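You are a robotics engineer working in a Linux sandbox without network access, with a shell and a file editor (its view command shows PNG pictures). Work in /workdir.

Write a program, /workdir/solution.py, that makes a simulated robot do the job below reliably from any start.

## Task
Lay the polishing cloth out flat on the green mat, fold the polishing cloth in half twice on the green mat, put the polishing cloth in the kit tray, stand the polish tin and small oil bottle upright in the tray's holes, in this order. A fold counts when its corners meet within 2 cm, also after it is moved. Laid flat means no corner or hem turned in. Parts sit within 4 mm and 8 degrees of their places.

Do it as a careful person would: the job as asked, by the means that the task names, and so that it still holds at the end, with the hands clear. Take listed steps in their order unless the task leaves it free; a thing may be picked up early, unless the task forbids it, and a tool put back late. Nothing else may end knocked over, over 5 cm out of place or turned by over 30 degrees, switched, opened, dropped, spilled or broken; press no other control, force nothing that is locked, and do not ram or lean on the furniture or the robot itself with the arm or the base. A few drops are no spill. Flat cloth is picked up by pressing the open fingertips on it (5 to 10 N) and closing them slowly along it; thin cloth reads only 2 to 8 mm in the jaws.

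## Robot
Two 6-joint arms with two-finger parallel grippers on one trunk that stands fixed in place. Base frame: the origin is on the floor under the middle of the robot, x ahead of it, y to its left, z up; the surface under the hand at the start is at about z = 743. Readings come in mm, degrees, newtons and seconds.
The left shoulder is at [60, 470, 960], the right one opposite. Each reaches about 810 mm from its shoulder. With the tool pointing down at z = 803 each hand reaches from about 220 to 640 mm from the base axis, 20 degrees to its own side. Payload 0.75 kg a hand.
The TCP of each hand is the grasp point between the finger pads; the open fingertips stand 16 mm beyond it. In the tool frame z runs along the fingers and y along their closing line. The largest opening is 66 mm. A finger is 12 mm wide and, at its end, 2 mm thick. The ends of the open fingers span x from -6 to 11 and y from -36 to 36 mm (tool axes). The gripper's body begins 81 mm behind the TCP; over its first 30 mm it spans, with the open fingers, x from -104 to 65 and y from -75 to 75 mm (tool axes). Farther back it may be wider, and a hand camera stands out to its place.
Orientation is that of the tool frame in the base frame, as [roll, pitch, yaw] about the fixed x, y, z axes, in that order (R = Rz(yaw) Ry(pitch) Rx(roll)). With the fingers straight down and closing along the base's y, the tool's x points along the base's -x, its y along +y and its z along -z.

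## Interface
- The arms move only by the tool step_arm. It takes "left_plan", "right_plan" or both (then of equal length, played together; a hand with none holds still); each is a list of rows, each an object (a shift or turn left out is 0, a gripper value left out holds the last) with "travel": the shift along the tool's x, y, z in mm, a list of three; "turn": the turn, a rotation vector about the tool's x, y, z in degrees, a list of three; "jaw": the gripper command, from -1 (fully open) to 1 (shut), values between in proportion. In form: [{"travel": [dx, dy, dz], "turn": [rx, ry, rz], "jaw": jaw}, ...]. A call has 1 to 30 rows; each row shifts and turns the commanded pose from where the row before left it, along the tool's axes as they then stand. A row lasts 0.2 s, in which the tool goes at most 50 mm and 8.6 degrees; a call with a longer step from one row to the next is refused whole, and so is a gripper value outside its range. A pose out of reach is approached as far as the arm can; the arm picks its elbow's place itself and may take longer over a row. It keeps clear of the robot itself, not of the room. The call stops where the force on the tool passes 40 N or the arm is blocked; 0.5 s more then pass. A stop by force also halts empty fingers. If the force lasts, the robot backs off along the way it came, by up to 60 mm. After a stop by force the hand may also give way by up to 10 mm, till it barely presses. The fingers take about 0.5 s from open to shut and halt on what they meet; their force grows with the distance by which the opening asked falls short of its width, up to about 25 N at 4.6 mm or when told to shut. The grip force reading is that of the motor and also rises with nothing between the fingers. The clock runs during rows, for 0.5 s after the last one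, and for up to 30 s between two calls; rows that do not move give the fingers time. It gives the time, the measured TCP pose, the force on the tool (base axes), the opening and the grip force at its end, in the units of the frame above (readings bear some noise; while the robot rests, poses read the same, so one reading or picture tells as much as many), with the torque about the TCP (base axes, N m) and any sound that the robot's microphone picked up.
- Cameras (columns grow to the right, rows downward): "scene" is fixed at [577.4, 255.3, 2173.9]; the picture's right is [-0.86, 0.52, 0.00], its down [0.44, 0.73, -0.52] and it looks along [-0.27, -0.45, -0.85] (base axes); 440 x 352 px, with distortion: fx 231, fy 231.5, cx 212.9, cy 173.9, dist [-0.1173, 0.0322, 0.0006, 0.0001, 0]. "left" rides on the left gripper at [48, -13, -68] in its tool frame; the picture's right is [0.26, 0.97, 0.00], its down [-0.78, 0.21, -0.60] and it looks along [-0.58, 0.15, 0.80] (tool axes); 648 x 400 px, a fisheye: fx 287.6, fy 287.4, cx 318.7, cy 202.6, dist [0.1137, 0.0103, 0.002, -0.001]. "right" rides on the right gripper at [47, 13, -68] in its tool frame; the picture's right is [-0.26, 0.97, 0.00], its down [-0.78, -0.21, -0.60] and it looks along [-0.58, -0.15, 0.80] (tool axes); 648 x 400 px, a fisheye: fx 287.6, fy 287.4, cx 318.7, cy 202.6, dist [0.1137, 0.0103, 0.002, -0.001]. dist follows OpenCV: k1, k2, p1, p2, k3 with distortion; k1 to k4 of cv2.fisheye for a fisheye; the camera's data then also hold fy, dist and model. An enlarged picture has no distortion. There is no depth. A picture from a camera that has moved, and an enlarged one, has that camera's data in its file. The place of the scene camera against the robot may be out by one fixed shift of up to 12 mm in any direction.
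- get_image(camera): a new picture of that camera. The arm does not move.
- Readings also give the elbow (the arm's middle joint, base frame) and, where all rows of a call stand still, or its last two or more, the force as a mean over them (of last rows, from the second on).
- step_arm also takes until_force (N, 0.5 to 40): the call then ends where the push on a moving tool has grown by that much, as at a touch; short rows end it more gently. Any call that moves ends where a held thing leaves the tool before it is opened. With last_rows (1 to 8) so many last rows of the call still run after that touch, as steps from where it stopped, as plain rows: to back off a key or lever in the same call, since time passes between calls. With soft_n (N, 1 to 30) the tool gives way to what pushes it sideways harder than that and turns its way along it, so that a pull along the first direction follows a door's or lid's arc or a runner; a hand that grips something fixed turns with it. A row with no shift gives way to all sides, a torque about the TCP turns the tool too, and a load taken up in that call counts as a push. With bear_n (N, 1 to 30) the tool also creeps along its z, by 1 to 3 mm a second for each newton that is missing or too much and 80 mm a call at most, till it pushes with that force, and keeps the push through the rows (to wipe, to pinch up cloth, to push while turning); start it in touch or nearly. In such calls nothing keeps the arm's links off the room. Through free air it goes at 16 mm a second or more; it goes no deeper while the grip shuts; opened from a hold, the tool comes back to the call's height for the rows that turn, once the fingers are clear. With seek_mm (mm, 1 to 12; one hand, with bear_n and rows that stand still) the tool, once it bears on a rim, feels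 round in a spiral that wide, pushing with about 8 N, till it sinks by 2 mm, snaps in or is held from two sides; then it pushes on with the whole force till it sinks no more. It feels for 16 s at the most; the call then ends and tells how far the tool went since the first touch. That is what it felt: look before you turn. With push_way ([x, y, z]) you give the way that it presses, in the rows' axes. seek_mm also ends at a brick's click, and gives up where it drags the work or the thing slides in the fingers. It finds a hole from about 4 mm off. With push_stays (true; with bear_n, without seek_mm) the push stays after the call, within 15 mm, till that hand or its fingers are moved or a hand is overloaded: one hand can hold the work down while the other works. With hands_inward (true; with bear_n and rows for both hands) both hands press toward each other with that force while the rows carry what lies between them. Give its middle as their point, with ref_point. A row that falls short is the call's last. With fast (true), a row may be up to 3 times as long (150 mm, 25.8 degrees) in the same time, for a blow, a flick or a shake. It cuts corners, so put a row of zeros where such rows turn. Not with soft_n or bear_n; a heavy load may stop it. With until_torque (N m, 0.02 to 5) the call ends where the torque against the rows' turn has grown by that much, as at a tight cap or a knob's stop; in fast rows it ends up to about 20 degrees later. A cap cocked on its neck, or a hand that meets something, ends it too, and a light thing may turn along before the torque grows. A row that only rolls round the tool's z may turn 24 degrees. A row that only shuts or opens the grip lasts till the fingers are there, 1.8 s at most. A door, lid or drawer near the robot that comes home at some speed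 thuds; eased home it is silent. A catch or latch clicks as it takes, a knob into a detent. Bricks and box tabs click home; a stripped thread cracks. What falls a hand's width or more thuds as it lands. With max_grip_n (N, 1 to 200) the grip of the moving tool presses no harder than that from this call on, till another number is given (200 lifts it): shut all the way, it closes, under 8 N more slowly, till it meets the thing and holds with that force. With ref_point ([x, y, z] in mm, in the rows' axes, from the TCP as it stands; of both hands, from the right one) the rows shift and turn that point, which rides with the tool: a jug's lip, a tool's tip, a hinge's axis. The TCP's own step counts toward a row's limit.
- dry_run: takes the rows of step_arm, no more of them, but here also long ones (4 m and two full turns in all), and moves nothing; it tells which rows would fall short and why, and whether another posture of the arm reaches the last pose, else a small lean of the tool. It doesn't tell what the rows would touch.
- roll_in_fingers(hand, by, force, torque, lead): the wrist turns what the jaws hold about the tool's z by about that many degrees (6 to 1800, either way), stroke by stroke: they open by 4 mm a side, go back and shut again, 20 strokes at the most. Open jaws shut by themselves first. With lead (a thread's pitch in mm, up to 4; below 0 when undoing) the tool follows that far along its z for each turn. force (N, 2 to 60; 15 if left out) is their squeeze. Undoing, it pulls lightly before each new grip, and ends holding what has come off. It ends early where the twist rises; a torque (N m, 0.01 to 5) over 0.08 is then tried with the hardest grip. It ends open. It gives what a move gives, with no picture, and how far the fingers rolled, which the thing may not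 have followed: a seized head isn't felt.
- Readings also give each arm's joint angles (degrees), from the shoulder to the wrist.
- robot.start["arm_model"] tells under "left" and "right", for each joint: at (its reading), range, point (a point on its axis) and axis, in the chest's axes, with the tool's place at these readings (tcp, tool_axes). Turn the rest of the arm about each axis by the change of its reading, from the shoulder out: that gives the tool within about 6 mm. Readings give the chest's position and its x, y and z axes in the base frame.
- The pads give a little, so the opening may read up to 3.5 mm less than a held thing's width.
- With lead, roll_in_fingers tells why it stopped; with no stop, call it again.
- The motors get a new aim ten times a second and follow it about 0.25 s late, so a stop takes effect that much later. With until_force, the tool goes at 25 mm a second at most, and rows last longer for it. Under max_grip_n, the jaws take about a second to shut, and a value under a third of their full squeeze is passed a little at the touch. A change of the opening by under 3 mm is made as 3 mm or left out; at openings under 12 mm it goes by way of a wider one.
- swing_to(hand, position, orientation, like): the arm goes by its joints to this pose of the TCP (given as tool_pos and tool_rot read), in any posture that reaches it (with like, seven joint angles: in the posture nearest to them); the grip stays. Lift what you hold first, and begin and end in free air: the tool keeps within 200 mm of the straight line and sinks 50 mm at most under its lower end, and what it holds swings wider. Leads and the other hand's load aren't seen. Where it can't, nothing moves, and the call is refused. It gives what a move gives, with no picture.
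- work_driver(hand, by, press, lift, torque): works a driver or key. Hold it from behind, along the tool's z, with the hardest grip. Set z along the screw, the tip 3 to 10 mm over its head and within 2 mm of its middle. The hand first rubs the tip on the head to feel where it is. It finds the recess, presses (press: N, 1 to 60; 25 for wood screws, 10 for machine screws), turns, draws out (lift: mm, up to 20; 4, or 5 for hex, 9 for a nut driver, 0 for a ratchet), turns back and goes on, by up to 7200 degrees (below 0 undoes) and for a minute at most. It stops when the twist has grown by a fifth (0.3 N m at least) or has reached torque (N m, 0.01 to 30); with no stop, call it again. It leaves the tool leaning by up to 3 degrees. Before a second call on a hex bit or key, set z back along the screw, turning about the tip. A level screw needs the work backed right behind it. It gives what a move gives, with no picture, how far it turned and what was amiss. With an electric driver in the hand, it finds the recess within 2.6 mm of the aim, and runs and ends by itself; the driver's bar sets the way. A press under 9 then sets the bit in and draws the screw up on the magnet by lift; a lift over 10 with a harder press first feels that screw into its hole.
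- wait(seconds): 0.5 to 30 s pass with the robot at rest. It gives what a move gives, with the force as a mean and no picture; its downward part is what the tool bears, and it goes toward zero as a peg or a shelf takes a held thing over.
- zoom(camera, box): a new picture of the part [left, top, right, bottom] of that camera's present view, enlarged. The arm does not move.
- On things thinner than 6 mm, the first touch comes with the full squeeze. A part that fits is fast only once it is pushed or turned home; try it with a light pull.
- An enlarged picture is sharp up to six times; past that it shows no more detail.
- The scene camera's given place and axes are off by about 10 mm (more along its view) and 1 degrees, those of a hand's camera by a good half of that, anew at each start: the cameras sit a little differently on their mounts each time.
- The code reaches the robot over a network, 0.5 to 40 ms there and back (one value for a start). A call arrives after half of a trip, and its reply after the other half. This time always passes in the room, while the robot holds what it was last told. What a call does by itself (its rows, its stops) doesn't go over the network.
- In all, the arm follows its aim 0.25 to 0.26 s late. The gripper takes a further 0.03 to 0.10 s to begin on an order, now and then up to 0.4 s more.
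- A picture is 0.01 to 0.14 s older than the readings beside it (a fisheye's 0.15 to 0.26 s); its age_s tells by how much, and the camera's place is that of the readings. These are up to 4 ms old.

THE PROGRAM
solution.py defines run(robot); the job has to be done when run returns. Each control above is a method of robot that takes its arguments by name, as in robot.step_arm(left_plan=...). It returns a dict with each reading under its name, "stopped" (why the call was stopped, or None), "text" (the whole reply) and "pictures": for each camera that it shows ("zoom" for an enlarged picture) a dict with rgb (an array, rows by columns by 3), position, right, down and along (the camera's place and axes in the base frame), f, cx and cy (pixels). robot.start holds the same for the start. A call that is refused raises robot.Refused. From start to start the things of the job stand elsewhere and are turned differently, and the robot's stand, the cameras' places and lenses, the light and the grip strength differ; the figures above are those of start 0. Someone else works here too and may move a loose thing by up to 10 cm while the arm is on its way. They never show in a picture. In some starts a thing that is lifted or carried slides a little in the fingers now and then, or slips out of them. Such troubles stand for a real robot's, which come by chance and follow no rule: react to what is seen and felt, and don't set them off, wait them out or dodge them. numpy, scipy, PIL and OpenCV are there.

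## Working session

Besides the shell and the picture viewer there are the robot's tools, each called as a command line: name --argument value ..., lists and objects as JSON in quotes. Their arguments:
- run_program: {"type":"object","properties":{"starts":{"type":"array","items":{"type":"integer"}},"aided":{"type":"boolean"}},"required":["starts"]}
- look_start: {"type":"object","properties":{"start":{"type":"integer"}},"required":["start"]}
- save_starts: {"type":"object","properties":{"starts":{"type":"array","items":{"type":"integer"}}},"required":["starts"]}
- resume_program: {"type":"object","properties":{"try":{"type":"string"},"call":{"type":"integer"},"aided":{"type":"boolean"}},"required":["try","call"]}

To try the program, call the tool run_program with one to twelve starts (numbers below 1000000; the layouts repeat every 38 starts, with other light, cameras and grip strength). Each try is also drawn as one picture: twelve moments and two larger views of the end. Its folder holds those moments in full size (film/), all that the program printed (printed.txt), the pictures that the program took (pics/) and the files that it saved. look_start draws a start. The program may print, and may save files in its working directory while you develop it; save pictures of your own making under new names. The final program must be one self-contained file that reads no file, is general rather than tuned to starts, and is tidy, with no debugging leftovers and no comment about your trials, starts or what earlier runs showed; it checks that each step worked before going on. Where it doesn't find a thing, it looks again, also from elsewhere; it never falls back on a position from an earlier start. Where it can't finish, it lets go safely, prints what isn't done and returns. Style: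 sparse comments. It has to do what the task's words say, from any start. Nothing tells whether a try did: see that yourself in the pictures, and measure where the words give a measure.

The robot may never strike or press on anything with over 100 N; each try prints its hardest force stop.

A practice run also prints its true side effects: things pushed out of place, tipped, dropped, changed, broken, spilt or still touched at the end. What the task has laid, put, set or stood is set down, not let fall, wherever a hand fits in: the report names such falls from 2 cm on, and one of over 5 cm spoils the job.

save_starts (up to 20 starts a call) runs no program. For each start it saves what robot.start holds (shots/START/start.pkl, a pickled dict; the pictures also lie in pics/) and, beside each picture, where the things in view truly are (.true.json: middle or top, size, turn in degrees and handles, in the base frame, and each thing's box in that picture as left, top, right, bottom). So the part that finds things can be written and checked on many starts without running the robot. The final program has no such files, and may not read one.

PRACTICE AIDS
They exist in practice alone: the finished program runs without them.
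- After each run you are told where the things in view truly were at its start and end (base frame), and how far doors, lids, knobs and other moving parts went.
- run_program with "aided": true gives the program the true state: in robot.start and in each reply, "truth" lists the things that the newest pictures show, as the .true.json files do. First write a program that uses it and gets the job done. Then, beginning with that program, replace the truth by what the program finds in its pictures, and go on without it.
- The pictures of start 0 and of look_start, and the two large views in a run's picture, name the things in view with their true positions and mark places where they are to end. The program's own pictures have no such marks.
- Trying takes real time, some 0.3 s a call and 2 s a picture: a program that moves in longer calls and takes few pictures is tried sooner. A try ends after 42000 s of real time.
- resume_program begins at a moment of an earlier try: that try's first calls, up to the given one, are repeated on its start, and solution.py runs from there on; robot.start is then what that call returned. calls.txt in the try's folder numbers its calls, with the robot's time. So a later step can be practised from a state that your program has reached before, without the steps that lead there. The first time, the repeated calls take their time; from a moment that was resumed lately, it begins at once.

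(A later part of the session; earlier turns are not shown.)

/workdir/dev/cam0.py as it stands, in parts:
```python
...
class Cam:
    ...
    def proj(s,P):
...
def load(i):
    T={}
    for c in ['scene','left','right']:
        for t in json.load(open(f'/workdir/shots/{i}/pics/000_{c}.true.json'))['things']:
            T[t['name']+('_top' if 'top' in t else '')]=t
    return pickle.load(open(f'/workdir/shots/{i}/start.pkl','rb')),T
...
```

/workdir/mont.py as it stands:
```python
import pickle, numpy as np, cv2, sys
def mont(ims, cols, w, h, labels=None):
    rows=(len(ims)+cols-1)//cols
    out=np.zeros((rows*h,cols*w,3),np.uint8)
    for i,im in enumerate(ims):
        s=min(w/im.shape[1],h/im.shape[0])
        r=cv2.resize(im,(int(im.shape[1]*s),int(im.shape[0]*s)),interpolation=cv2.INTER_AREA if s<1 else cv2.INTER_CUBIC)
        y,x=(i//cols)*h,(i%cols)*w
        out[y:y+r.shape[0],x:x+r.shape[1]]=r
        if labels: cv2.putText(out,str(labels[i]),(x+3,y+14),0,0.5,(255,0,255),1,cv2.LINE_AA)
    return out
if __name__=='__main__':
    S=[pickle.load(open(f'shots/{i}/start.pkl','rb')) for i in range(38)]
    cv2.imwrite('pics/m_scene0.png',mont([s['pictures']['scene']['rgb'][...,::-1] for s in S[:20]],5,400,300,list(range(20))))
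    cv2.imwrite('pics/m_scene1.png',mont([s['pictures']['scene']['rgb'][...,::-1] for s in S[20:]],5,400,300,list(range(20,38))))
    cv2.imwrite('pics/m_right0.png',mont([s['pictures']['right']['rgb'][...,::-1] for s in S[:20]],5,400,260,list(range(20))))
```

```bash
cd /workdir; ls runs/004_start0 runs/004_start0/pics; grep -v "^left_\|^chest\|^\[{" runs/004_start0/printed.txt | cut -c1-330 | head -130; head -5 runs/004_start0/calls.txt
```

```text
runs/004_start0:
calls.txt
film
film.png
log.pkl
pics
printed.txt
solution.py

runs/004_start0/pics:
000_left.json
000_left.png
000_right.json
000_right.png
000_scene.json
000_scene.png
021_right.json
021_right.png
022_left.json
022_left.png
023_zoom.json
023_zoom.png
024_zoom.json
024_zoom.png
025_zoom.json
025_zoom.png
028_right.json
028_right.png
031_right.json
031_right.png
046_right.json
046_right.png
/workdir/runs/004_start0 ['.link', 'solution.py', 'printed.txt', 'pics']
dict_keys(['stopped', 'text', 'clock', 'left_tool_pos', 'left_tool_rot', 'left_wrist_force', 'left_ft_torque', 'left_finger_gap', 'left_grip_force', 'left_joint angles', 'left_elbow', 'right_tool_pos', 'right_tool_rot', 'right_wrist_force', 'right_ft_torque', 'right_finger_gap', 'right_grip_force', 'right_joint angles', 'right_e
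step_arm real 0.4 clock 0.7 None [] R [381.8, -166.8, 981.7] [-179.2, -0.9, -179.6] [2.7, 2.4, 1.3] 66.0 L [385.8, 159.7, 975.7]
clock: 0.7
right_tool_pos: [381.8, -166.8, 981.7]
right_tool_rot: [-179.2, -0.9, -179.6]
right_wrist_force: [2.7, 2.4, 1.3]
right_mean force: [1.25, 1.7, 0.82]
right_ft_torque: [0.01, 0.08, -0.01]
right_finger_gap: 66.0
right_grip_force: 0.0
right_joint angles: [43.3, 18.1, 0.0, 80.6, 0.1, 82.5, 42.8]
right_elbow: [169.0, -366.8, 1227.0]
right joints allow a turn about the tool's z of: [130.0, -210.0]
dict_keys(['stopped', 'text', 'clock', 'left_tool_pos', 'left_tool_rot', 'left_wrist_force', 'left_mean force', 'left_ft_torque', 'left_finger_gap', 'left_grip_force', 'left_joint angles', 'left_elbow', 'right_tool_pos', 'right_tool_rot', 'right_wrist_force', 'right_mean force', 'right_ft_torque', 'right_finger_gap', 'right_grip
step_arm real 0.4 clock 1.5 None [] R [381.8, -166.8, 981.7] [-179.2, -0.9, -179.6] [2.3, 1.6, 0.7] 66.0 L [385.8, 159.7, 975.7]
step_arm real 0.4 clock 2.2 None [] R [380.3, -168.4, 987.1] [-178.7, -1.5, -179.6] [-3.1, -2.4, -2.6] 66.0 L [385.8, 159.7, 975.7]
step_arm real 0.4 clock 2.9 None [] R [380.3, -168.5, 995.0] [-178.5, -1.7, -179.6] [-0.8, -1.5, -3.2] 66.0 L [385.8, 159.7, 975.7]
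step_arm real 0.4 clock 3.7 None [] R [380.7, -168.1, 1004.8] [-178.4, -1.8, -179.6] [-1.7, -1.0, -3.8] 66.0 L [385.8, 159.7, 975.7]
step_arm real 0.4 clock 4.4 None [] R [380.8, -168.0, 1005.1] [-178.4, -1.7, -179.6] [-1.7, -1.0, -2.1] 66.0 L [385.8, 159.7, 975.7]
step_arm real 0.4 clock 5.1 None [] R [381.1, -167.7, 1005.1] [-178.5, -1.6, -179.6] [0.1, -0.3, -0.7] 66.0 L [385.8, 159.7, 975.7]
step_arm real 0.6 clock 5.8 None [] R [381.8, -167.1, 1005.0] [-178.7, -1.5, -179.6] [2.6, 2.9, 0.0] 66.0 L [385.8, 159.7, 975.7]
step_arm real 0.4 clock 6.6 None [] R [382.0, -166.8, 1005.0] [-178.8, -1.4, -179.6] [1.7, 1.6, 0.6] 66.0 L [385.8, 159.7, 975.7]
step_arm real 0.4 clock 7.3 None [] R [382.7, -166.2, 997.7] [-179.1, -1.1, -179.6] [3.8, 3.7, 1.7] 66.0 L [385.8, 159.7, 975.7]
step_arm real 0.4 clock 8.0 None [] R [382.0, -166.7, 988.0] [-179.1, -1.0, -179.6] [3.4, 4.1, 2.2] 66.0 L [385.8, 159.7, 975.7]
step_arm real 0.4 clock 8.8 None [] R [382.2, -166.4, 981.2] [-179.4, -0.8, -179.6] [2.2, 2.2, 2.7] 66.0 L [385.8, 159.7, 975.7]
step_arm real 0.4 clock 9.5 None [] R [382.3, -166.4, 981.1] [-179.4, -0.8, -179.6] [1.7, 0.8, 2.9] 66.0 L [385.8, 159.7, 975.7]
step_arm real 0.4 clock 10.2 None [] R [382.3, -166.4, 981.1] [-179.4, -0.8, -179.6] [0.0, -0.5, 0.9] 66.0 L [385.8, 159.7, 975.7]
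step_arm real 0.6 clock 10.9 None [] R [382.3, -166.3, 980.8] [-179.3, -0.8, -179.6] [-2.9, -3.1, -0.6] 66.0 L [385.8, 159.7, 975.7]
step_arm real 0.4 clock 11.7 None [] R [381.7, -166.0, 979.8] [-179.2, -0.9, -179.6] [-4.2, -4.1, -1.2] 66.0 L [385.8, 159.7, 975.7]
step_arm real 0.8 clock 13.0 None [] R [382.8, -165.0, 1078.8] [-179.2, -1.0, -179.6] [-6.2, -6.7, -4.0] 66.0 L [385.4, 160.2, 1076.8]
wait real 0.7 clock 14.5 None [] R [382.7, -165.0, 1079.3] [-179.1, -1.0, -179.6] [-6.7, -7.8, -4.7] 66.0 L [385.4, 160.3, 1077.3]
get_image real 1.2 clock None None ['right'] R None None None None L None
taken
dict_keys(['stopped', 'text', 'taken', 'truth', 'pictures'])
get_image real 0.6 clock None None ['left'] R None None None None L None
zoom real 0.4 clock None None ['zoom'] R None None None None L None
4.39 times; it has an f, cx and cy of its own
{'position': array([ 577.4,  255.3, 2173.9]), 'right': array([-0.8564,  0.5162,  0.    ]), 'down': array([ 0.4396,  0.7294, -0.5242]), 'along': array([-0.2706, -0.4489, -0.8516]), 'f': 1014.0, 'cx': 302.3, 'cy': -225.1, 'age_s': 0.114, 'rgb': (351, 440, 3)}
zoom real 0.7 clock None None ['zoom'] R None None None None L None
{'position': array([ 336.3, -150.9, 1148.3]), 'right': array([ 0.2497,  0.9681, -0.02  ]), 'down': array([ 0.7881, -0.1912,  0.585 ]), 'along': array([ 0.5626, -0.1618, -0.8107]), 'f': 644.4, 'cx': -25.5, 'cy': 626.5, 'age_s': 0.216, 'rgb': (648, 648, 3)}
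zoom real 0.8 clock None None ['zoom'] R None None None None L None
{'position': array([ 336.3, -150.9, 1148.3]), 'right': array([ 0.2497,  0.9681, -0.02  ]), 'down': array([ 0.7881, -0.1912,  0.585 ]), 'along': array([ 0.5626, -0.1618, -0.8107]), 'f': 151.1, 'cx': 323.8, 'cy': 323.8, 'age_s': 0.222, 'rgb': (648, 648, 3)}
step_arm real 0.7 clock 16.0 None [] R [382.5, -164.5, 1079.0] [-179.0, -1.1, -179.6] [-5.4, -7.0, -4.9] 0.0 L [385.4, 160.3, 1077.3]
get_image real 2.5 clock None None ['right'] R None None None None L None
step_arm real 0.6 clock 17.2 None [] R [383.5, -163.4, 1079.0] [-179.2, -0.8, -179.6] [-1.5, -1.6, -1.0] 66.0 L [385.4, 160.3, 1077.3]
step_arm real 1.2 clock 19.3 None [] R [353.7, -148.0, 795.2] [179.8, 0.1, -179.8] [0.1, 1.7, 2.5] 66.0 L [385.4, 160.3, 1077.3]
get_image real 0.7 clock None None ['right'] R None None None None L None
step_arm real 0.4 clock 20.1 None [] R [354.1, -147.5, 790.7] [179.8, 0.1, -179.8] [1.2, 0.5, 3.3] 66.0 L [385.4, 160.3, 1077.3]
step_arm real 0.4 clock 20.8 None [] R [353.8, -147.7, 787.1] [179.8, 0.1, -179.8] [0.5, 0.8, 2.5] 66.0 L [385.4, 160.3, 1077.3]
step_arm real 0.4 clock 21.5 None [] R [353.9, -147.6, 782.4] [179.8, 0.1, -179.8] [0.9, -0.8, 2.2] 66.0 L [385.4, 160.3, 1077.3]
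step_arm real 0.5 clock 22.3 None [] R [353.8, -147.5, 778.9] [179.7, 0.1, -179.8] [1.7, 0.5, 2.1] 66.0 L [385.4, 160.3, 1077.3]
step_arm real 0.4 clock 23.0 None [] R [353.9, -147.4, 775.5] [179.7, 0.2, -179.8] [0.8, 0.2, 2.5] 66.0 L [385.4, 160.3, 1077.3]
step_arm real 0.4 clock 23.7 None [] R [353.6, -148.0, 770.3] [179.8, 0.0, -179.8] [0.2, -0.3, 1.8] 66.0 L [385.4, 160.3, 1077.3]
step_arm real 0.4 clock 24.5 None [] R [353.4, -148.3, 766.1] [179.9, 0.0, -179.8] [0.6, -1.6, 3.7] 66.0 L [385.4, 160.3, 1077.3]
step_arm real 0.4 clock 25.2 None [] R [353.7, -147.9, 763.4] [179.8, 0.0, -179.8] [-0.4, -1.5, 2.4] 66.0 L [385.4, 160.3, 1077.3]
step_arm real 0.4 clock 25.9 None [] R [353.9, -147.2, 761.3] [179.7, 0.1, -179.8] [-1.1, -2.7, 7.1] 65.8 L [385.4, 160.3, 1077.3]
step_arm real 0.4 clock 26.6 None [] R [354.0, -146.9, 761.2] [179.6, 0.2, -179.8] [-3.6, -5.9, 14.6] 65.1 L [385.4, 160.2, 1077.3]
step_arm real 0.6 clock 27.4 None [] R [354.0, -146.5, 761.2] [179.5, 0.2, -179.8] [-4.2, -6.0, 21.9] 64.5 L [385.4, 160.2, 1077.3]
step_arm real 0.4 clock 28.1 None [] R [354.2, -146.1, 761.1] [179.5, 0.4, -179.6] [-6.3, -9.9, 30.8] 63.6 L [385.4, 160.2, 1077.3]
get_image real 0.9 clock None None ['right'] R None None None None L None
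step_arm real 0.7 clock 29.3 None [] R [349.1, -152.8, 794.2] [-179.3, -0.6, 180.0] [1.7, 1.7, -3.8] 66.0 L [385.4, 160.3, 1077.3]
step_arm real 1.4 clock 32.1 stopped in row 11 (right hand): the force on the tool changed by as much as was asked; the commanded pose now lies on the row's line, as far along as the tool got [] R [353.3, -147.8, 761.6] [179.7, 0.4, 179.9] [-1.8, -2.3, 2.3] 66.0 L [385.4, 160.3, 1077.3]
clock: 32.1
right_tool_pos: [353.3, -147.8, 761.6]
right_tool_rot: [179.7, 0.4, 179.9]
right_wrist_force: [-1.8, -2.3, 2.3]
right_ft_torque: [0.24, 0.03, 0.07]
right_finger_gap: 66.0
right_grip_force: 0.1
right_joint angles: [47.7, 34.9, 0.0, 99.7, -0.1, 44.9, 47.8]
right_elbow: [207.9, -306.9, 1172.0]
right joints allow a turn about the tool's z of: [120.0, -220.0]
stopped in row 11 (right hand): the force on the tool changed by as much as was asked; the commanded pose now lies on the row's line, as far along as the tool got
step_arm real 1.1 clock 33.6 None [] R [353.6, -147.1, 761.3] [179.6, 0.5, 180.0] [-5.5, -8.1, 13.7] 65.1 L [385.4, 160.3, 1077.3]
clock: 33.6
right_tool_pos: [353.6, -147.1, 761.3]
right_tool_rot: [179.6, 0.5, 180.0]
right_wrist_force: [-5.5, -8.1, 13.7]
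right_mean force: [-4.44, -4.9, 9.87]
right_ft_torque: [0.38, 0.28, 0.17]
right_finger_gap: 65.1
right_grip_force: 0.0
right_joint angles: [47.8, 34.9, 0.0, 99.7, -0.1, 44.7, 47.8]
right_elbow: [207.9, -306.9, 1172.0]
right joints allow a turn about the tool's z of: [120.0, -220.0]
step_arm real 0.5 clock 34.5 None [] R [353.6, -147.1, 761.3] [179.6, 0.5, 180.0] [-6.3, -6.8, 13.8] 65.1 L [385.4, 160.3, 1077.3]
step_arm real 0.6 clock 35.6 None [] R [350.2, -151.5, 804.2] [-179.3, -0.3, 180.0] [0.1, 0.1, -3.8] 66.0 L [385.4, 160.3, 1077.3]
dry_run real 0.1 clock None None [] R None None None None L None
{'stopped': None, 'text': 'right hand would fall short: row 1 (row 1: joint 2 at its end (1 is at the shoulder); short by 181.0 mm and 0.0 degrees; no clear posture reaches the last pose from here)', 'right hand would fall short': 'row 1 (row 1: joint 2 at its end (1 is at the shoulder); short by 181.0 mm and 0.0 degrees; no cle
wait real 4.7 clock 46.2 None [] R [350.4, -151.4, 805.2] [-179.3, -0.3, 180.0] [0.3, 0.8, -3.7] 66.0 L [385.4, 160.3, 1077.3]
1 0.7 s step_arm
2 1.5 s step_arm
3 2.2 s step_arm
4 2.9 s step_arm
5 3.7 s step_arm
```

```bash
cd /workdir && cat > dev/m.py <<'E'
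import sys,glob,cv2,os
sys.path.insert(0,'/workdir')
from mont import mont
# usage: m.py out cols w h files...
out,cols,w,h=sys.argv[1],int(sys.argv[2]),int(sys.argv[3]),int(sys.argv[4])
fs=sys.argv[5:]
cv2.imwrite(out,mont([cv2.imread(f) for f in fs],cols,w,h,[os.path.basename(f)[:-4] for f in fs]))
E
python3 dev/m.py pics/a.png 3 648 500 runs/004_start0/pics/0{21,23,24,28,31,46}*.png
```

```text
(no output)
```

View /workdir/pics/a.png

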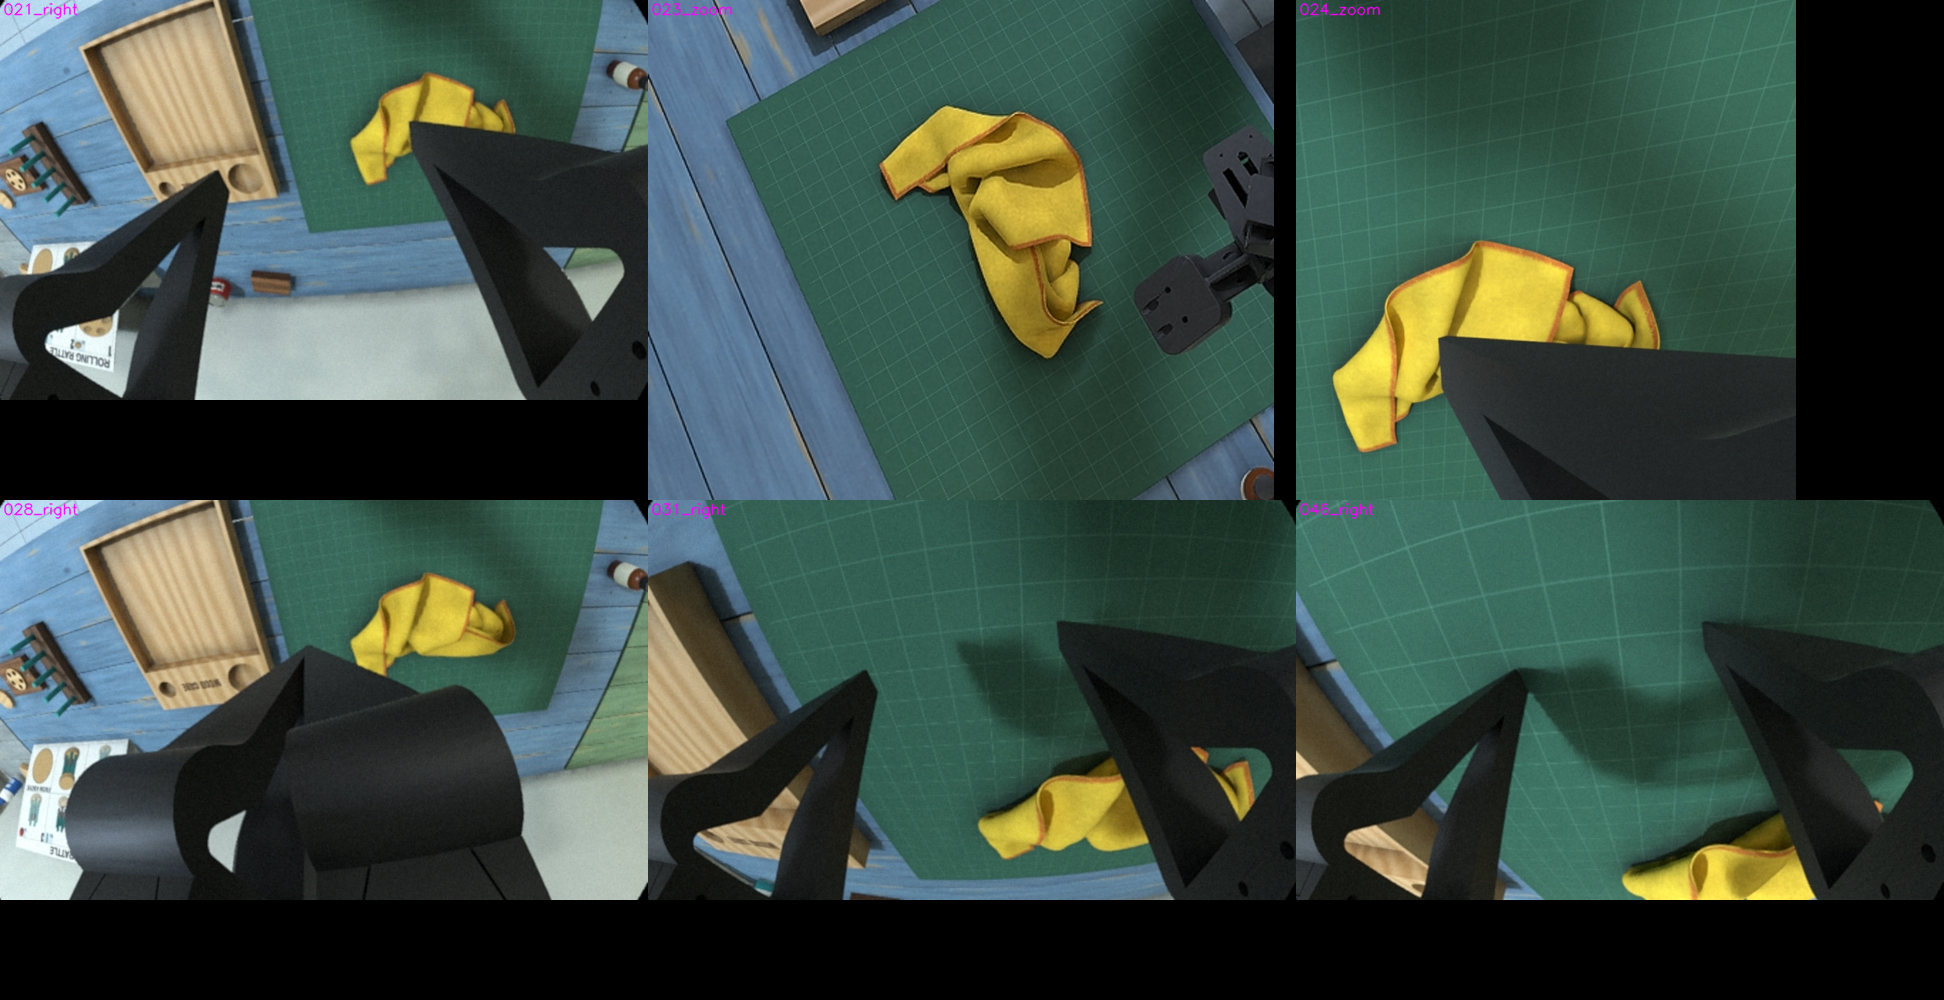

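```bash
cd /workdir && cat > dev/k0.py <<'E'
import time, pickle, os
import numpy as np
from scipy.spatial.transform import Rotation as Rot
def rz(a):
    c,s=np.cos(a),np.sin(a); return np.array([[c,-s,0],[s,c,0],[0,0,1.]])
def ry(a):
    c,s=np.cos(a),np.sin(a); return np.array([[c,0,s],[0,1.,0],[-s,0,c]])
def rv(v): return Rot.from_rotvec(v).as_matrix()
def frame(p,R):
    T=np.eye(4); T[:3,:3]=R; T[:3,3]=p; return T
DOWN=np.diag([-1.,1,-1])
SH={'left':np.array([60,470,960.]),'right':np.array([60,-470,960.])}
SG={'left':-1,'right':1}
L1=305.85; A1=np.radians(11.227); L2=300.; L3=199.8
def fk(h,q):
    q=np.radians(q); s=SG[h]
    A=rz(s*q[0]); p=SH[h]+A@ry(q[1]+A1)[:,2]*L1
    B=A@ry(q[1]+q[2]); p=p+B[:,2]*L2
    R=B@rz(s*q[3])@ry(q[4])@rz(s*q[5])
    return frame(p+R[:,2]*L3,R)
def ik(h,T):
    s=SG[h]; w=T[:3,3]-T[:3,2]*L3-SH[h]
    az=np.arctan2(w[1],w[0]); d=np.linalg.norm(w)
    c=(d*d-L1*L1-L2*L2)/(2*L1*L2)
    if abs(c)>1: return None
    e=np.arccos(c); u=np.arctan2(np.hypot(w[0],w[1]),w[2])-np.arctan2(L2*np.sin(e),L1+L2*np.cos(e))
    q1=u-A1; q2=e+A1
    M=(rz(az)@ry(q1+q2)).T@T[:3,:3]
    q4=np.arccos(np.clip(M[2,2],-1,1)); a=np.arctan2(M[1,2],M[0,2]); b=np.arctan2(M[2,1],-M[2,0])
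    if abs(a)>np.pi/2: q4=-q4; a-=np.pi*np.sign(a); b-=np.pi*np.sign(b)
    return np.degrees([s*az,q1,q2,s*a,q4,s*b])
def joints(r,h): return np.delete(r[h+'_joint angles'],2)
def pose(r,h): return frame(r[h+'_tool_pos'],Rot.from_euler('xyz',r[h+'_tool_rot'],degrees=True).as_matrix())
def ori(h,p,yaw,tilt,side=0):
    """yaw: heading of the camera's look; tilt: outward from the shoulder"""
    d=np.array(p[:2])-SH[h][:2]; d/=np.linalg.norm(d)
    return rv(np.radians(side)*np.array([d[0],d[1],0]))@rv(np.radians(tilt)*np.array([d[1],-d[0],0]))@rz(np.radians(yaw))@DOWN
def interp(A,B,t):
    return frame(A[:3,3]+(B[:3,3]-A[:3,3])*t,A[:3,:3]@rv(Rot.from_matrix(A[:3,:3].T@B[:3,:3]).as_rotvec()*t))
class Bot:
    def __init__(s,robot):
        s.robot=robot; s.r=dict(robot.start); s.cmd={h:pose(s.r,h) for h in SH}; s.log=[]; s.f=open('log.txt','w')
    def call(s,name,**k):
        t=time.time(); r=getattr(s.robot,name)(**k); s.r.update(r)
        if name not in('get_image','zoom'):
            print(name,'real %.1f'%(time.time()-t),'t',r.get('clock'),r.get('stopped'),*[(h,r.get(h+'_tool_pos'),r.get(h+'_wrist_force'),r.get(h+'_finger_gap')) for h in SH if h+'_plan' in k],file=s.f,flush=True)
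        return r
    def move(s,v=40,w=7,jaw=None,hold=0,opts={},**goal):
        n=1
        for h,T in goal.items():
            D=np.linalg.inv(s.cmd[h])@T
            n=max(n,int(np.ceil(max(np.linalg.norm(D[:3,3])/v,np.degrees(Rot.from_matrix(D[:3,:3]).magnitude())/w))))
        return s.play({h:[interp(s.cmd[h],T,(i+1)/n) for i in range(n)]+[T]*hold for h,T in goal.items()},jaw,opts)
    def play(s,paths,jaw=None,opts={}):
        n=len(next(iter(paths.values())))
        for a in range(0,n,30):
            k={}
            for h,P in paths.items():
                rows=[]
                for i,T in enumerate(P[a:a+30]):
                    D=np.linalg.inv(s.cmd[h])@T; s.cmd[h]=T
                    row={'travel':D[:3,3].tolist(),'turn':Rot.from_matrix(D[:3,:3]).as_rotvec(degrees=True).tolist()}
                    if jaw is not None: row['jaw']=float(jaw[a+i] if np.ndim(jaw) else jaw)
                    rows.append(row)
                k[h+'_plan']=rows
            r=s.call('step_arm',**k,**opts)
            s.log.append(('move',{h:s.cmd[h].copy() for h in SH},{a:b for a,b in r.items() if a not in('pictures',)}))
            if r['stopped']: print('STOP',r['stopped'],file=s.f)
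        return r
    def pic(s,h,tag=''):
        r=s.call('get_image',camera=h); p=r['pictures'][h]
        s.log.append(('pic',h,tag,p,{a:b for a,b in s.r.items() if a not in('pictures','text')},{h:s.cmd[h].copy() for h in SH})); return p
    def zoom(s,h,box,tag=''):
        r=s.call('zoom',camera=h,box=box); p=r['pictures']['zoom']
        s.log.append(('zoom',h,tag,p,{a:b for a,b in s.r.items() if a not in('pictures','text')},{h:s.cmd[h].copy() for h in SH})); return p
    def truth(s,name,key):
        for t in s.r.get('truth',[]):
            if t['name']==name and key in t: return np.array(t[key])
    def save(s): pickle.dump(s.log,open('log.pkl','wb'))
E
cat > solution.py <<'E'
import sys; sys.path.insert(0,'/workdir/dev')
from k0 import *
def run(robot):
    b=Bot(robot); m=b.truth('green mat','top')
    rng=np.random.default_rng(1)
    home={h:frame([330,-SG[h]*330,1050],ori(h,[330,-SG[h]*330],SG[h]*30,0)) for h in SH}
    b.move(**home)
    for h in SH:
        s=SG[h]
        for j in (-1,0,1):
            b.move(jaw=j,**{h:b.cmd[h]}); b.pic(h,'jaw')
        k=0
        while k<22:
            z=[1100,1000,900,850][k%4]
            p=np.array([m[0]+rng.uniform(-200,150),m[1]-s*rng.uniform(-80,160),z])
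            d=p-SH[h]; az=np.degrees(np.arctan2(d[1],d[0]))
            T=frame(p,ori(h,p,az+rng.uniform(-90,90),rng.uniform(-15,35),rng.uniform(-15,15)))
            q=ik(h,T)
            if q is None or q[2]<35 or q[1]>62 or q[4]>118 or q[4]<15: continue
            c=T@[48,0,-68,1]; a=T[:3,:3]@[-.25,0,.97]; g=c[:3]+a*(743-c[2])/a[2]
            if np.abs(g-m).max()>170: continue
            k+=1
            b.move(hold=1,**{h:T}); b.pic(h,'cal')
        b.move(**{h:home[h]})
    b.save()
E
python3 - <<'E'
import sys; sys.path.insert(0,'/workdir/dev')
from k0 import *
L=pickle.load(open('/workdir/runs/004_start0/log.pkl','rb'))
for n,k,r in L[::8]:
    if n=='step_arm':
        for h in SH:
            q=joints(r,h); T=pose(r,h); D=np.linalg.inv(fk(h,q))@T
            print(h,np.round(D[:3,3],1),np.round(Rot.from_matrix(D[:3,:3]).as_rotvec(degrees=True),2),np.round(ik(h,T)-q,2))
E
```

```text
left [-0.4  0.  -0. ] [-0.02 -0.07 -0.08] [-0.01  0.03 -0.04 -0.06 -0.02  0.08]
right [-0.2 -0.3 -0.2] [ 0.06 -0.05  0.08] [-0.02 -0.01 -0.02 -0.07  0.03  0.07]
left [-0.4  0.  -0. ] [-0.02 -0.07 -0.08] [-0.01  0.03 -0.04 -0.06 -0.02  0.08]
right [-0.3 -0.4 -0. ] [-0.02 -0.06  0.08] [-0.05 -0.06  0.09 -0.03 -0.08  0.03]
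left [ 0.3 -0.2 -0.3] [ 0.05 -0.04 -0.01] [ 0.04 -0.06  0.02  0.01 -0.03  0.06]
right [0.1 0.2 0.1] [-0.01 -0.02 -0.09] [ 0.03 -0.01  0.05 -0.   -0.06 -0.06]
left [ 0.3 -0.2 -0.1] [ 0.02 -0.01 -0.01] [ 0.04 -0.03  0.03  0.01 -0.02  0.05]
right [ 0.2 -0.2  0.4] [ 0.09 -0.04  0.06] [ 0.04  0.04  0.04 -0.12 -0.03  0.19]
```

run_program --starts '[0,2,7,9]' --aided true

```text
start 0: the program ran to its end; ended at 139 s after 103 calls; force stops 0; side effects: none; picture: runs/005_start0/film.png
truly, at the start (base frame, mm): polishing cloth middle [527.0, -31.0, 758.0], its own corners [[487.0, 74.0, 751.0], [524.0, -35.0, 744.0], [611.0, -105.0, 747.0], [472.0, 26.0, 749.0]], 24% lying open; green mat top [493.0, -19.0, 743.0], turned -90.0 degrees; kit tray top [414.0, -404.0, 745.0], turned -90.0 degrees; polish tin middle [313.0, 280.0, 754.0], turned -92.0 degrees; small oil bottle middle [448.0, 271.0, 777.0], turned 172.0 degrees; kit tray middle [453.0, -404.0, 755.0], turned -90.0 degrees
truly, at the end (base frame, mm): polishing cloth middle [527.0, -31.0, 758.0], its own corners [[487.0, 74.0, 751.0], [524.0, -35.0, 744.0], [611.0, -105.0, 747.0], [472.0, 26.0, 749.0]], 24% lying open; green mat top [493.0, -19.0, 743.0], turned -90.0 degrees; kit tray top [414.0, -404.0, 745.0], turned -90.0 degrees; polish tin middle [313.0, 280.0, 754.0], turned -92.0 degrees; small oil bottle middle [448.0, 271.0, 777.0], turned 172.0 degrees; kit tray middle [453.0, -404.0, 755.0], turned -90.0 degrees

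start 2: the program ran to its end; ended at 127 s after 103 calls; force stops 0; side effects: none; picture: runs/005_start2/film.png
truly, at the start (base frame, mm): polishing cloth middle [461.0, 38.0, 761.0], its own corners [[397.0, 115.0, 745.0], [430.0, 17.0, 744.0], [559.0, -60.0, 744.0], [391.0, 71.0, 749.0]], 19% lying open; green mat top [443.0, 31.0, 743.0], turned -90.0 degrees; kit tray top [364.0, -354.0, 745.0], turned -90.0 degrees; polish tin middle [328.0, 341.0, 754.0], turned 94.0 degrees; small oil bottle middle [399.0, 339.0, 777.0], turned 99.0 degrees; kit tray middle [403.0, -354.0, 755.0], turned -90.0 degrees
truly, at the end (base frame, mm): polishing cloth middle [461.0, 38.0, 761.0], its own corners [[397.0, 115.0, 745.0], [430.0, 17.0, 744.0], [559.0, -60.0, 744.0], [391.0, 71.0, 749.0]], 19% lying open; green mat top [443.0, 31.0, 743.0], turned -90.0 degrees; kit tray top [364.0, -354.0, 745.0], turned -90.0 degrees; polish tin middle [328.0, 341.0, 754.0], turned 94.0 degrees; small oil bottle middle [399.0, 339.0, 777.0], turned 99.0 degrees; kit tray middle [403.0, -354.0, 755.0], turned -90.0 degrees

start 7: the program ran to its end; ended at 136 s after 103 calls; force stops 0; side effects: none; picture: runs/005_start7/film.png
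truly, at the start (base frame, mm): polishing cloth middle [419.0, -140.0, 759.0], its own corners [[383.0, -40.0, 744.0], [418.0, -135.0, 744.0], [520.0, -235.0, 744.0], [349.0, -121.0, 744.0]], 27% lying open; green mat top [393.0, -69.0, 743.0], turned -90.0 degrees; kit tray top [314.0, -454.0, 745.0], turned -90.0 degrees; polish tin middle [251.0, 242.0, 754.0], turned 137.0 degrees; small oil bottle middle [504.0, 246.0, 777.0], turned 69.0 degrees; kit tray middle [353.0, -454.0, 755.0], turned -90.0 degrees
truly, at the end (base frame, mm): polishing cloth middle [419.0, -140.0, 759.0], its own corners [[383.0, -40.0, 744.0], [418.0, -135.0, 744.0], [520.0, -235.0, 744.0], [349.0, -121.0, 744.0]], 27% lying open; green mat top [393.0, -69.0, 743.0], turned -90.0 degrees; kit tray top [314.0, -454.0, 745.0], turned -90.0 degrees; polish tin middle [251.0, 242.0, 754.0], turned 137.0 degrees; small oil bottle middle [504.0, 246.0, 777.0], turned 69.0 degrees; kit tray middle [353.0, -454.0, 755.0], turned -90.0 degrees; four-slot shelf middle [383.0, 630.0, 746.0], turned -90.0 degrees; sample fob middle [554.0, 569.0, 760.0], turned -90.0 degrees

start 9: the program ran to its end; ended at 129 s after 103 calls; force stops 0; side effects: none; picture: runs/005_start9/film.png
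truly, at the start (base frame, mm): polishing cloth middle [453.0, 56.0, 759.0], its own corners [[372.0, 121.0, 744.0], [456.0, 43.0, 744.0], [599.0, 23.0, 753.0], [383.0, 73.0, 768.0]], 25% lying open; green mat top [443.0, 31.0, 743.0], turned -90.0 degrees; kit tray top [364.0, -354.0, 745.0], turned -90.0 degrees; polish tin middle [422.0, 354.0, 754.0], turned -35.0 degrees; small oil bottle middle [260.0, 338.0, 777.0], turned 52.0 degrees; kit tray middle [403.0, -354.0, 755.0], turned -90.0 degrees
truly, at the end (base frame, mm): polishing cloth middle [453.0, 56.0, 759.0], its own corners [[372.0, 121.0, 744.0], [456.0, 43.0, 744.0], [599.0, 23.0, 753.0], [383.0, 73.0, 768.0]], 25% lying open; green mat top [443.0, 31.0, 743.0], turned -90.0 degrees; kit tray top [364.0, -354.0, 745.0], turned -90.0 degrees; polish tin middle [422.0, 354.0, 754.0], turned -35.0 degrees; small oil bottle middle [260.0, 338.0, 777.0], turned 52.0 degrees; kit tray middle [403.0, -354.0, 755.0], turned -90.0 degrees
```

```bash
cd /workdir; ls runs; grep -h STOP runs/*/log.txt | head; ls -la --time-style=full-iso runs/*/log.pkl runs/*/solution.py
```

```text
003_start1
004_start0
005_start0
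005_start2
005_start7
005_start9
-rw-r--r-- 1 agent agent  6999893 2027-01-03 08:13:35.383379984 +0000 runs/004_start0/log.pkl
-rw-r--r-- 1 agent agent     3155 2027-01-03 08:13:01.794167492 +0000 runs/004_start0/solution.py
-rw-r--r-- 1 agent agent 39154502 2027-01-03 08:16:26.619388170 +0000 runs/005_start0/log.pkl
-rw-r--r-- 1 agent agent     1034 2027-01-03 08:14:46.001828373 +0000 runs/005_start0/solution.py
-rw-r--r-- 1 agent agent 39155449 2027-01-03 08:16:18.279387771 +0000 runs/005_start2/log.pkl
-rw-r--r-- 1 agent agent     1034 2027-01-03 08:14:45.472784745 +0000 runs/005_start2/solution.py
-rw-r--r-- 1 agent agent 39172904 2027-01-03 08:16:25.563388119 +0000 runs/005_start7/log.pkl
-rw-r--r-- 1 agent agent     1034 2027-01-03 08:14:46.164255735 +0000 runs/005_start7/solution.py
-rw-r--r-- 1 agent agent 39155504 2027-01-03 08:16:22.691387982 +0000 runs/005_start9/log.pkl
-rw-r--r-- 1 agent agent     1034 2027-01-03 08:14:46.211775636 +0000 runs/005_start9/solution.py
```

```bash
cd /workdir && df -h . | tail -1; python3 dev/m.py pics/a.png 4 486 300 $(ls runs/005_start0/pics/*t.png | sed -n '6,9p') $(ls runs/005_start2/pics/*t.png | sed -n '31,34p') $(ls runs/005_start7/pics/*t.png | sed -n '31,34p') $(ls runs/005_start9/pics/*t.png | sed -n '35,38p')
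```

```text
/dev/vda        252G  1.7G   80G   3% /
```

View /workdir/pics/a.png

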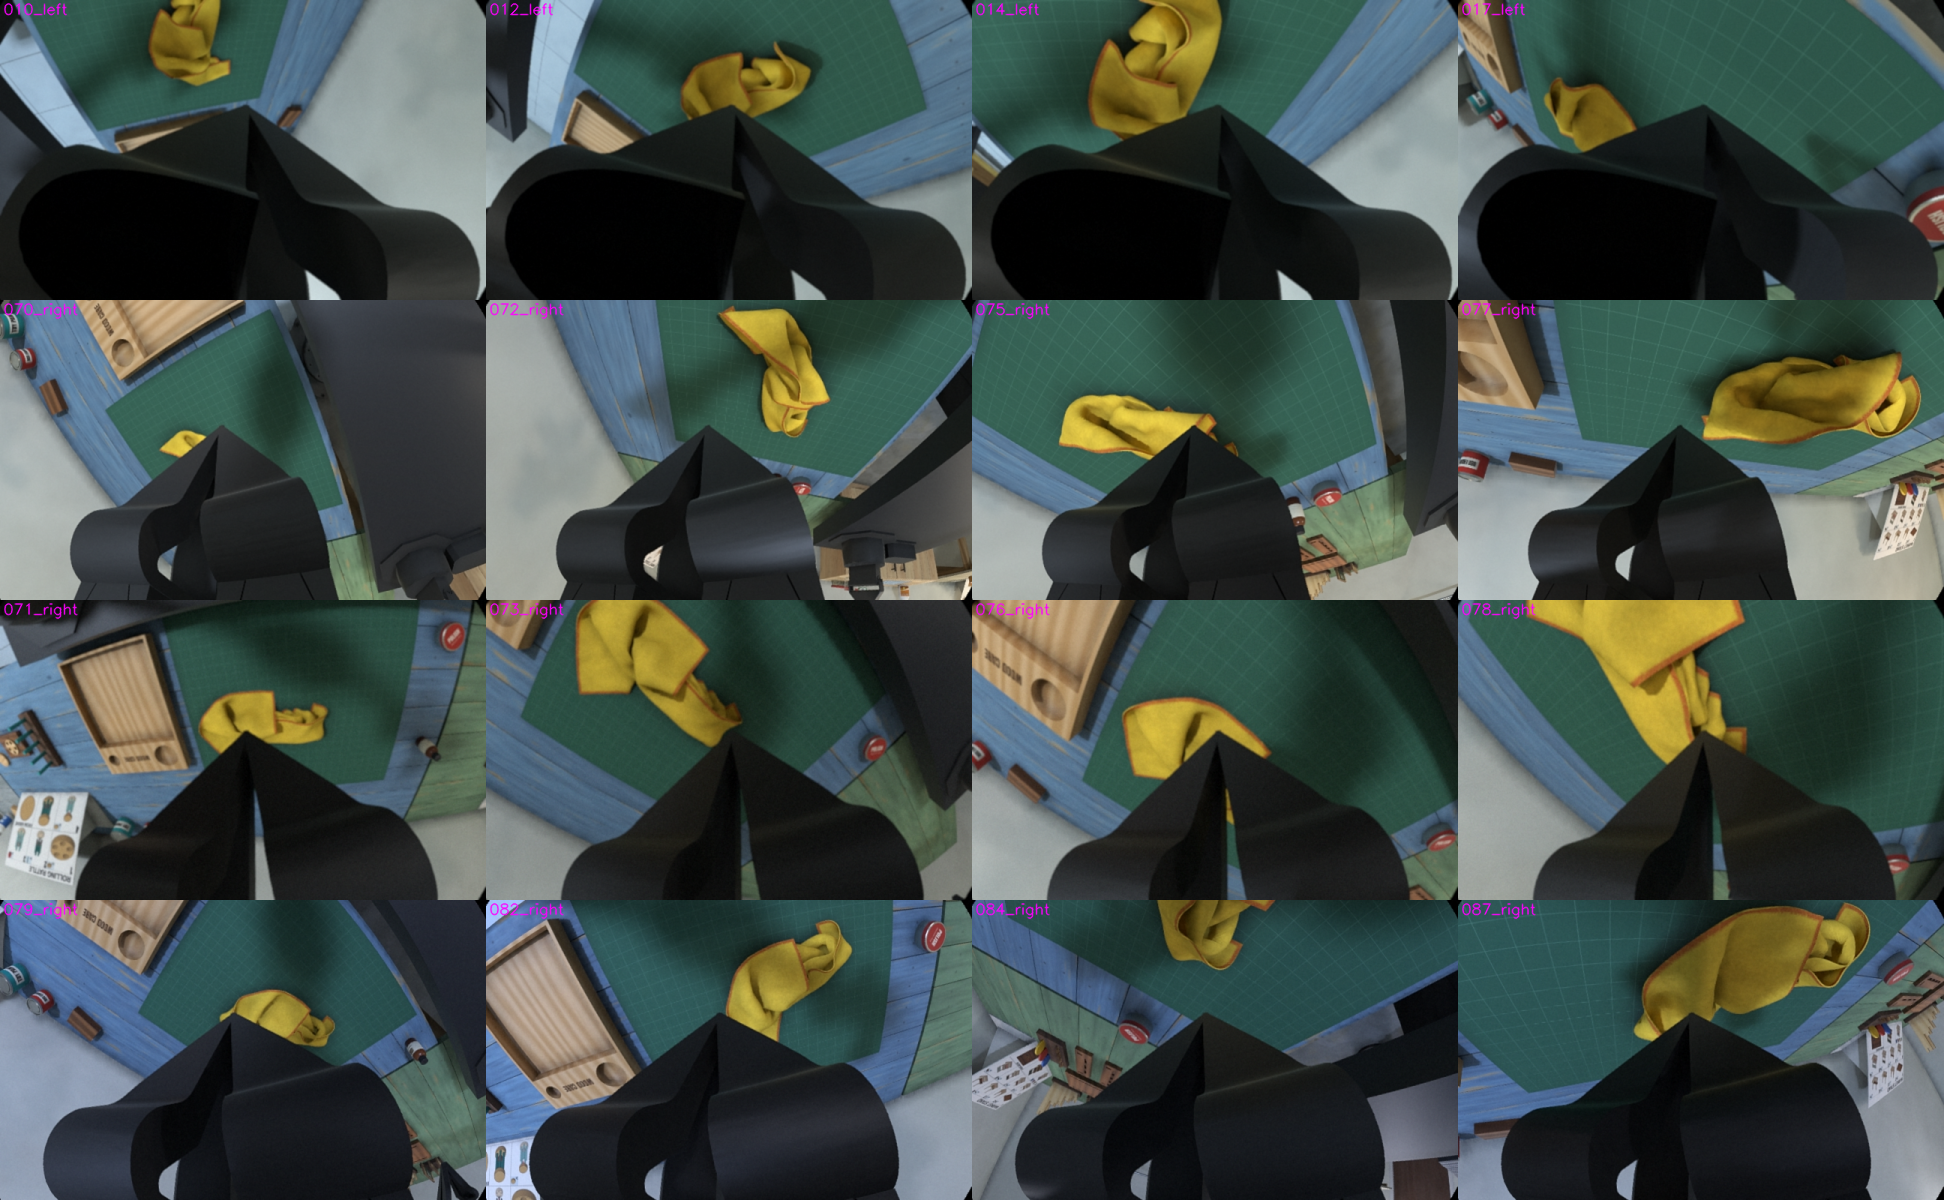

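```bash
cd /workdir && cat > dev/col.py <<'E'
import sys; sys.path.insert(0,'/workdir'); sys.path.insert(0,'/workdir/dev')
from cam0 import *
res={}
def samp(C,P):
    u=C.proj(P); ok=(u[:,0]>3)&(u[:,0]<C.rgb.shape[1]-3)&(u[:,1]>3)&(u[:,1]<(110 if C.model=='fisheye' else 348))
    u=u[ok].astype(int); return cv2.GaussianBlur(C.rgb,(0,0),1)[u[:,1],u[:,0]].astype(float)
def grid(c,sx,sy,z): return np.array([[c[0]+x,c[1]+y,z] for x in np.linspace(-sx,sx,20) for y in np.linspace(-sy,sy,20)])
for i in range(38):
    s,T=load(i)
    if 'green mat_top' not in T: continue
    m=np.array(T['green mat_top']['top'])
    for c in ['left','right','scene']:
        C=Cam(s['pictures'][c]); ref=None
        for n,P in [('mat',grid(m,200,200,743)),('table',grid(m+[0,300,0],200,30,740)),('tray',grid(m+[-79,-385,0],80,80,745)),('table2',grid(m+[0,500,0],200,50,740)),('cloth',grid(T['polishing cloth']['centre'],25,25,765))]:
            v=samp(C,P)
            if len(v)>100:
                v=np.median(v,0); f=np.array([np.log(v[1]/v[0]),np.log(v[1]/v[2]),np.log(v[1])])
                if n=='mat': ref=f
                if ref is not None and (n!='cloth' or f[1]>.8): res.setdefault((n,c=='scene'),[]).append(np.r_[v,f[:2],f-ref])
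np.set_printoptions(precision=2,suppress=True,linewidth=150)
for k,v in res.items():
    v=np.array(v); print(k,len(v)); print(np.percentile(v,[0,50,100],axis=0))
E
python3 dev/col.py
```

```text
('mat', False) 69
[[ 38.    65.    46.5    0.36   0.11   0.     0.     0.  ]
 [ 55.    95.    69.5    0.54   0.31   0.     0.     0.  ]
 [ 89.   131.   114.     0.67   0.69   0.     0.     0.  ]]
('table', False) 42
[[ 70.    83.    82.     0.04  -0.23  -0.5   -0.84   0.  ]
 [ 93.5  116.5  137.75   0.22  -0.17  -0.31  -0.46   0.2 ]
 [129.5  156.   184.     0.31   0.13  -0.14  -0.16   0.48]]
('mat', True) 37
[[ 36.    61.    45.     0.43   0.19   0.     0.     0.  ]
 [ 45.    77.    59.     0.54   0.29   0.     0.     0.  ]
 [ 61.   102.    84.     0.63   0.39   0.     0.     0.  ]]
('table', True) 37
[[ 49.    64.    76.     0.07  -0.25  -0.44  -0.58   0.05]
 [ 77.    96.   117.     0.22  -0.18  -0.32  -0.46   0.22]
 [105.   129.   155.     0.33  -0.02  -0.22  -0.31   0.39]]
('tray', True) 37
[[ 54.5   53.5   48.    -0.22   0.04  -0.75  -0.31  -0.3 ]
 [167.   143.   114.    -0.14   0.23  -0.69  -0.06   0.63]
 [217.   186.   152.5   -0.02   0.34  -0.52   0.07   0.79]]
('table2', True) 35
[[ 68.    89.    64.     0.08   0.18  -0.44  -0.15   0.2 ]
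 [ 88.   107.    84.     0.19   0.25  -0.35  -0.05   0.31]
 [121.   138.   106.     0.27   0.36  -0.26   0.09   0.48]]
('tray', False) 32
[[157.   131.   100.    -0.2    0.16  -0.77  -0.33   0.54]
 [197.5  173.   141.    -0.14   0.22  -0.69  -0.12   0.61]
 [243.   206.   168.    -0.1    0.28  -0.62   0.11   0.76]]
('cloth', False) 40
[[112.    97.    27.    -0.36   0.89  -0.8    0.53   0.07]
 [158.5  130.75  40.5   -0.18   1.19  -0.73   0.73   0.31]
 [247.   221.    79.    -0.11   1.36  -0.55   1.08   0.69]]
('cloth', True) 35
[[ 82.    73.    19.    -0.27   0.82  -0.8    0.63  -0.12]
 [127.   106.    34.    -0.19   1.15  -0.73   0.86   0.26]
 [223.   192.    65.    -0.01   1.54  -0.6    1.22   0.73]]
('table2', False) 9
[[ 93.   114.    87.     0.13   0.17  -0.35  -0.36   0.18]
 [103.   124.    96.     0.21   0.26  -0.33  -0.2    0.29]
 [124.   156.   131.     0.28   0.28  -0.14  -0.03   0.47]]
```

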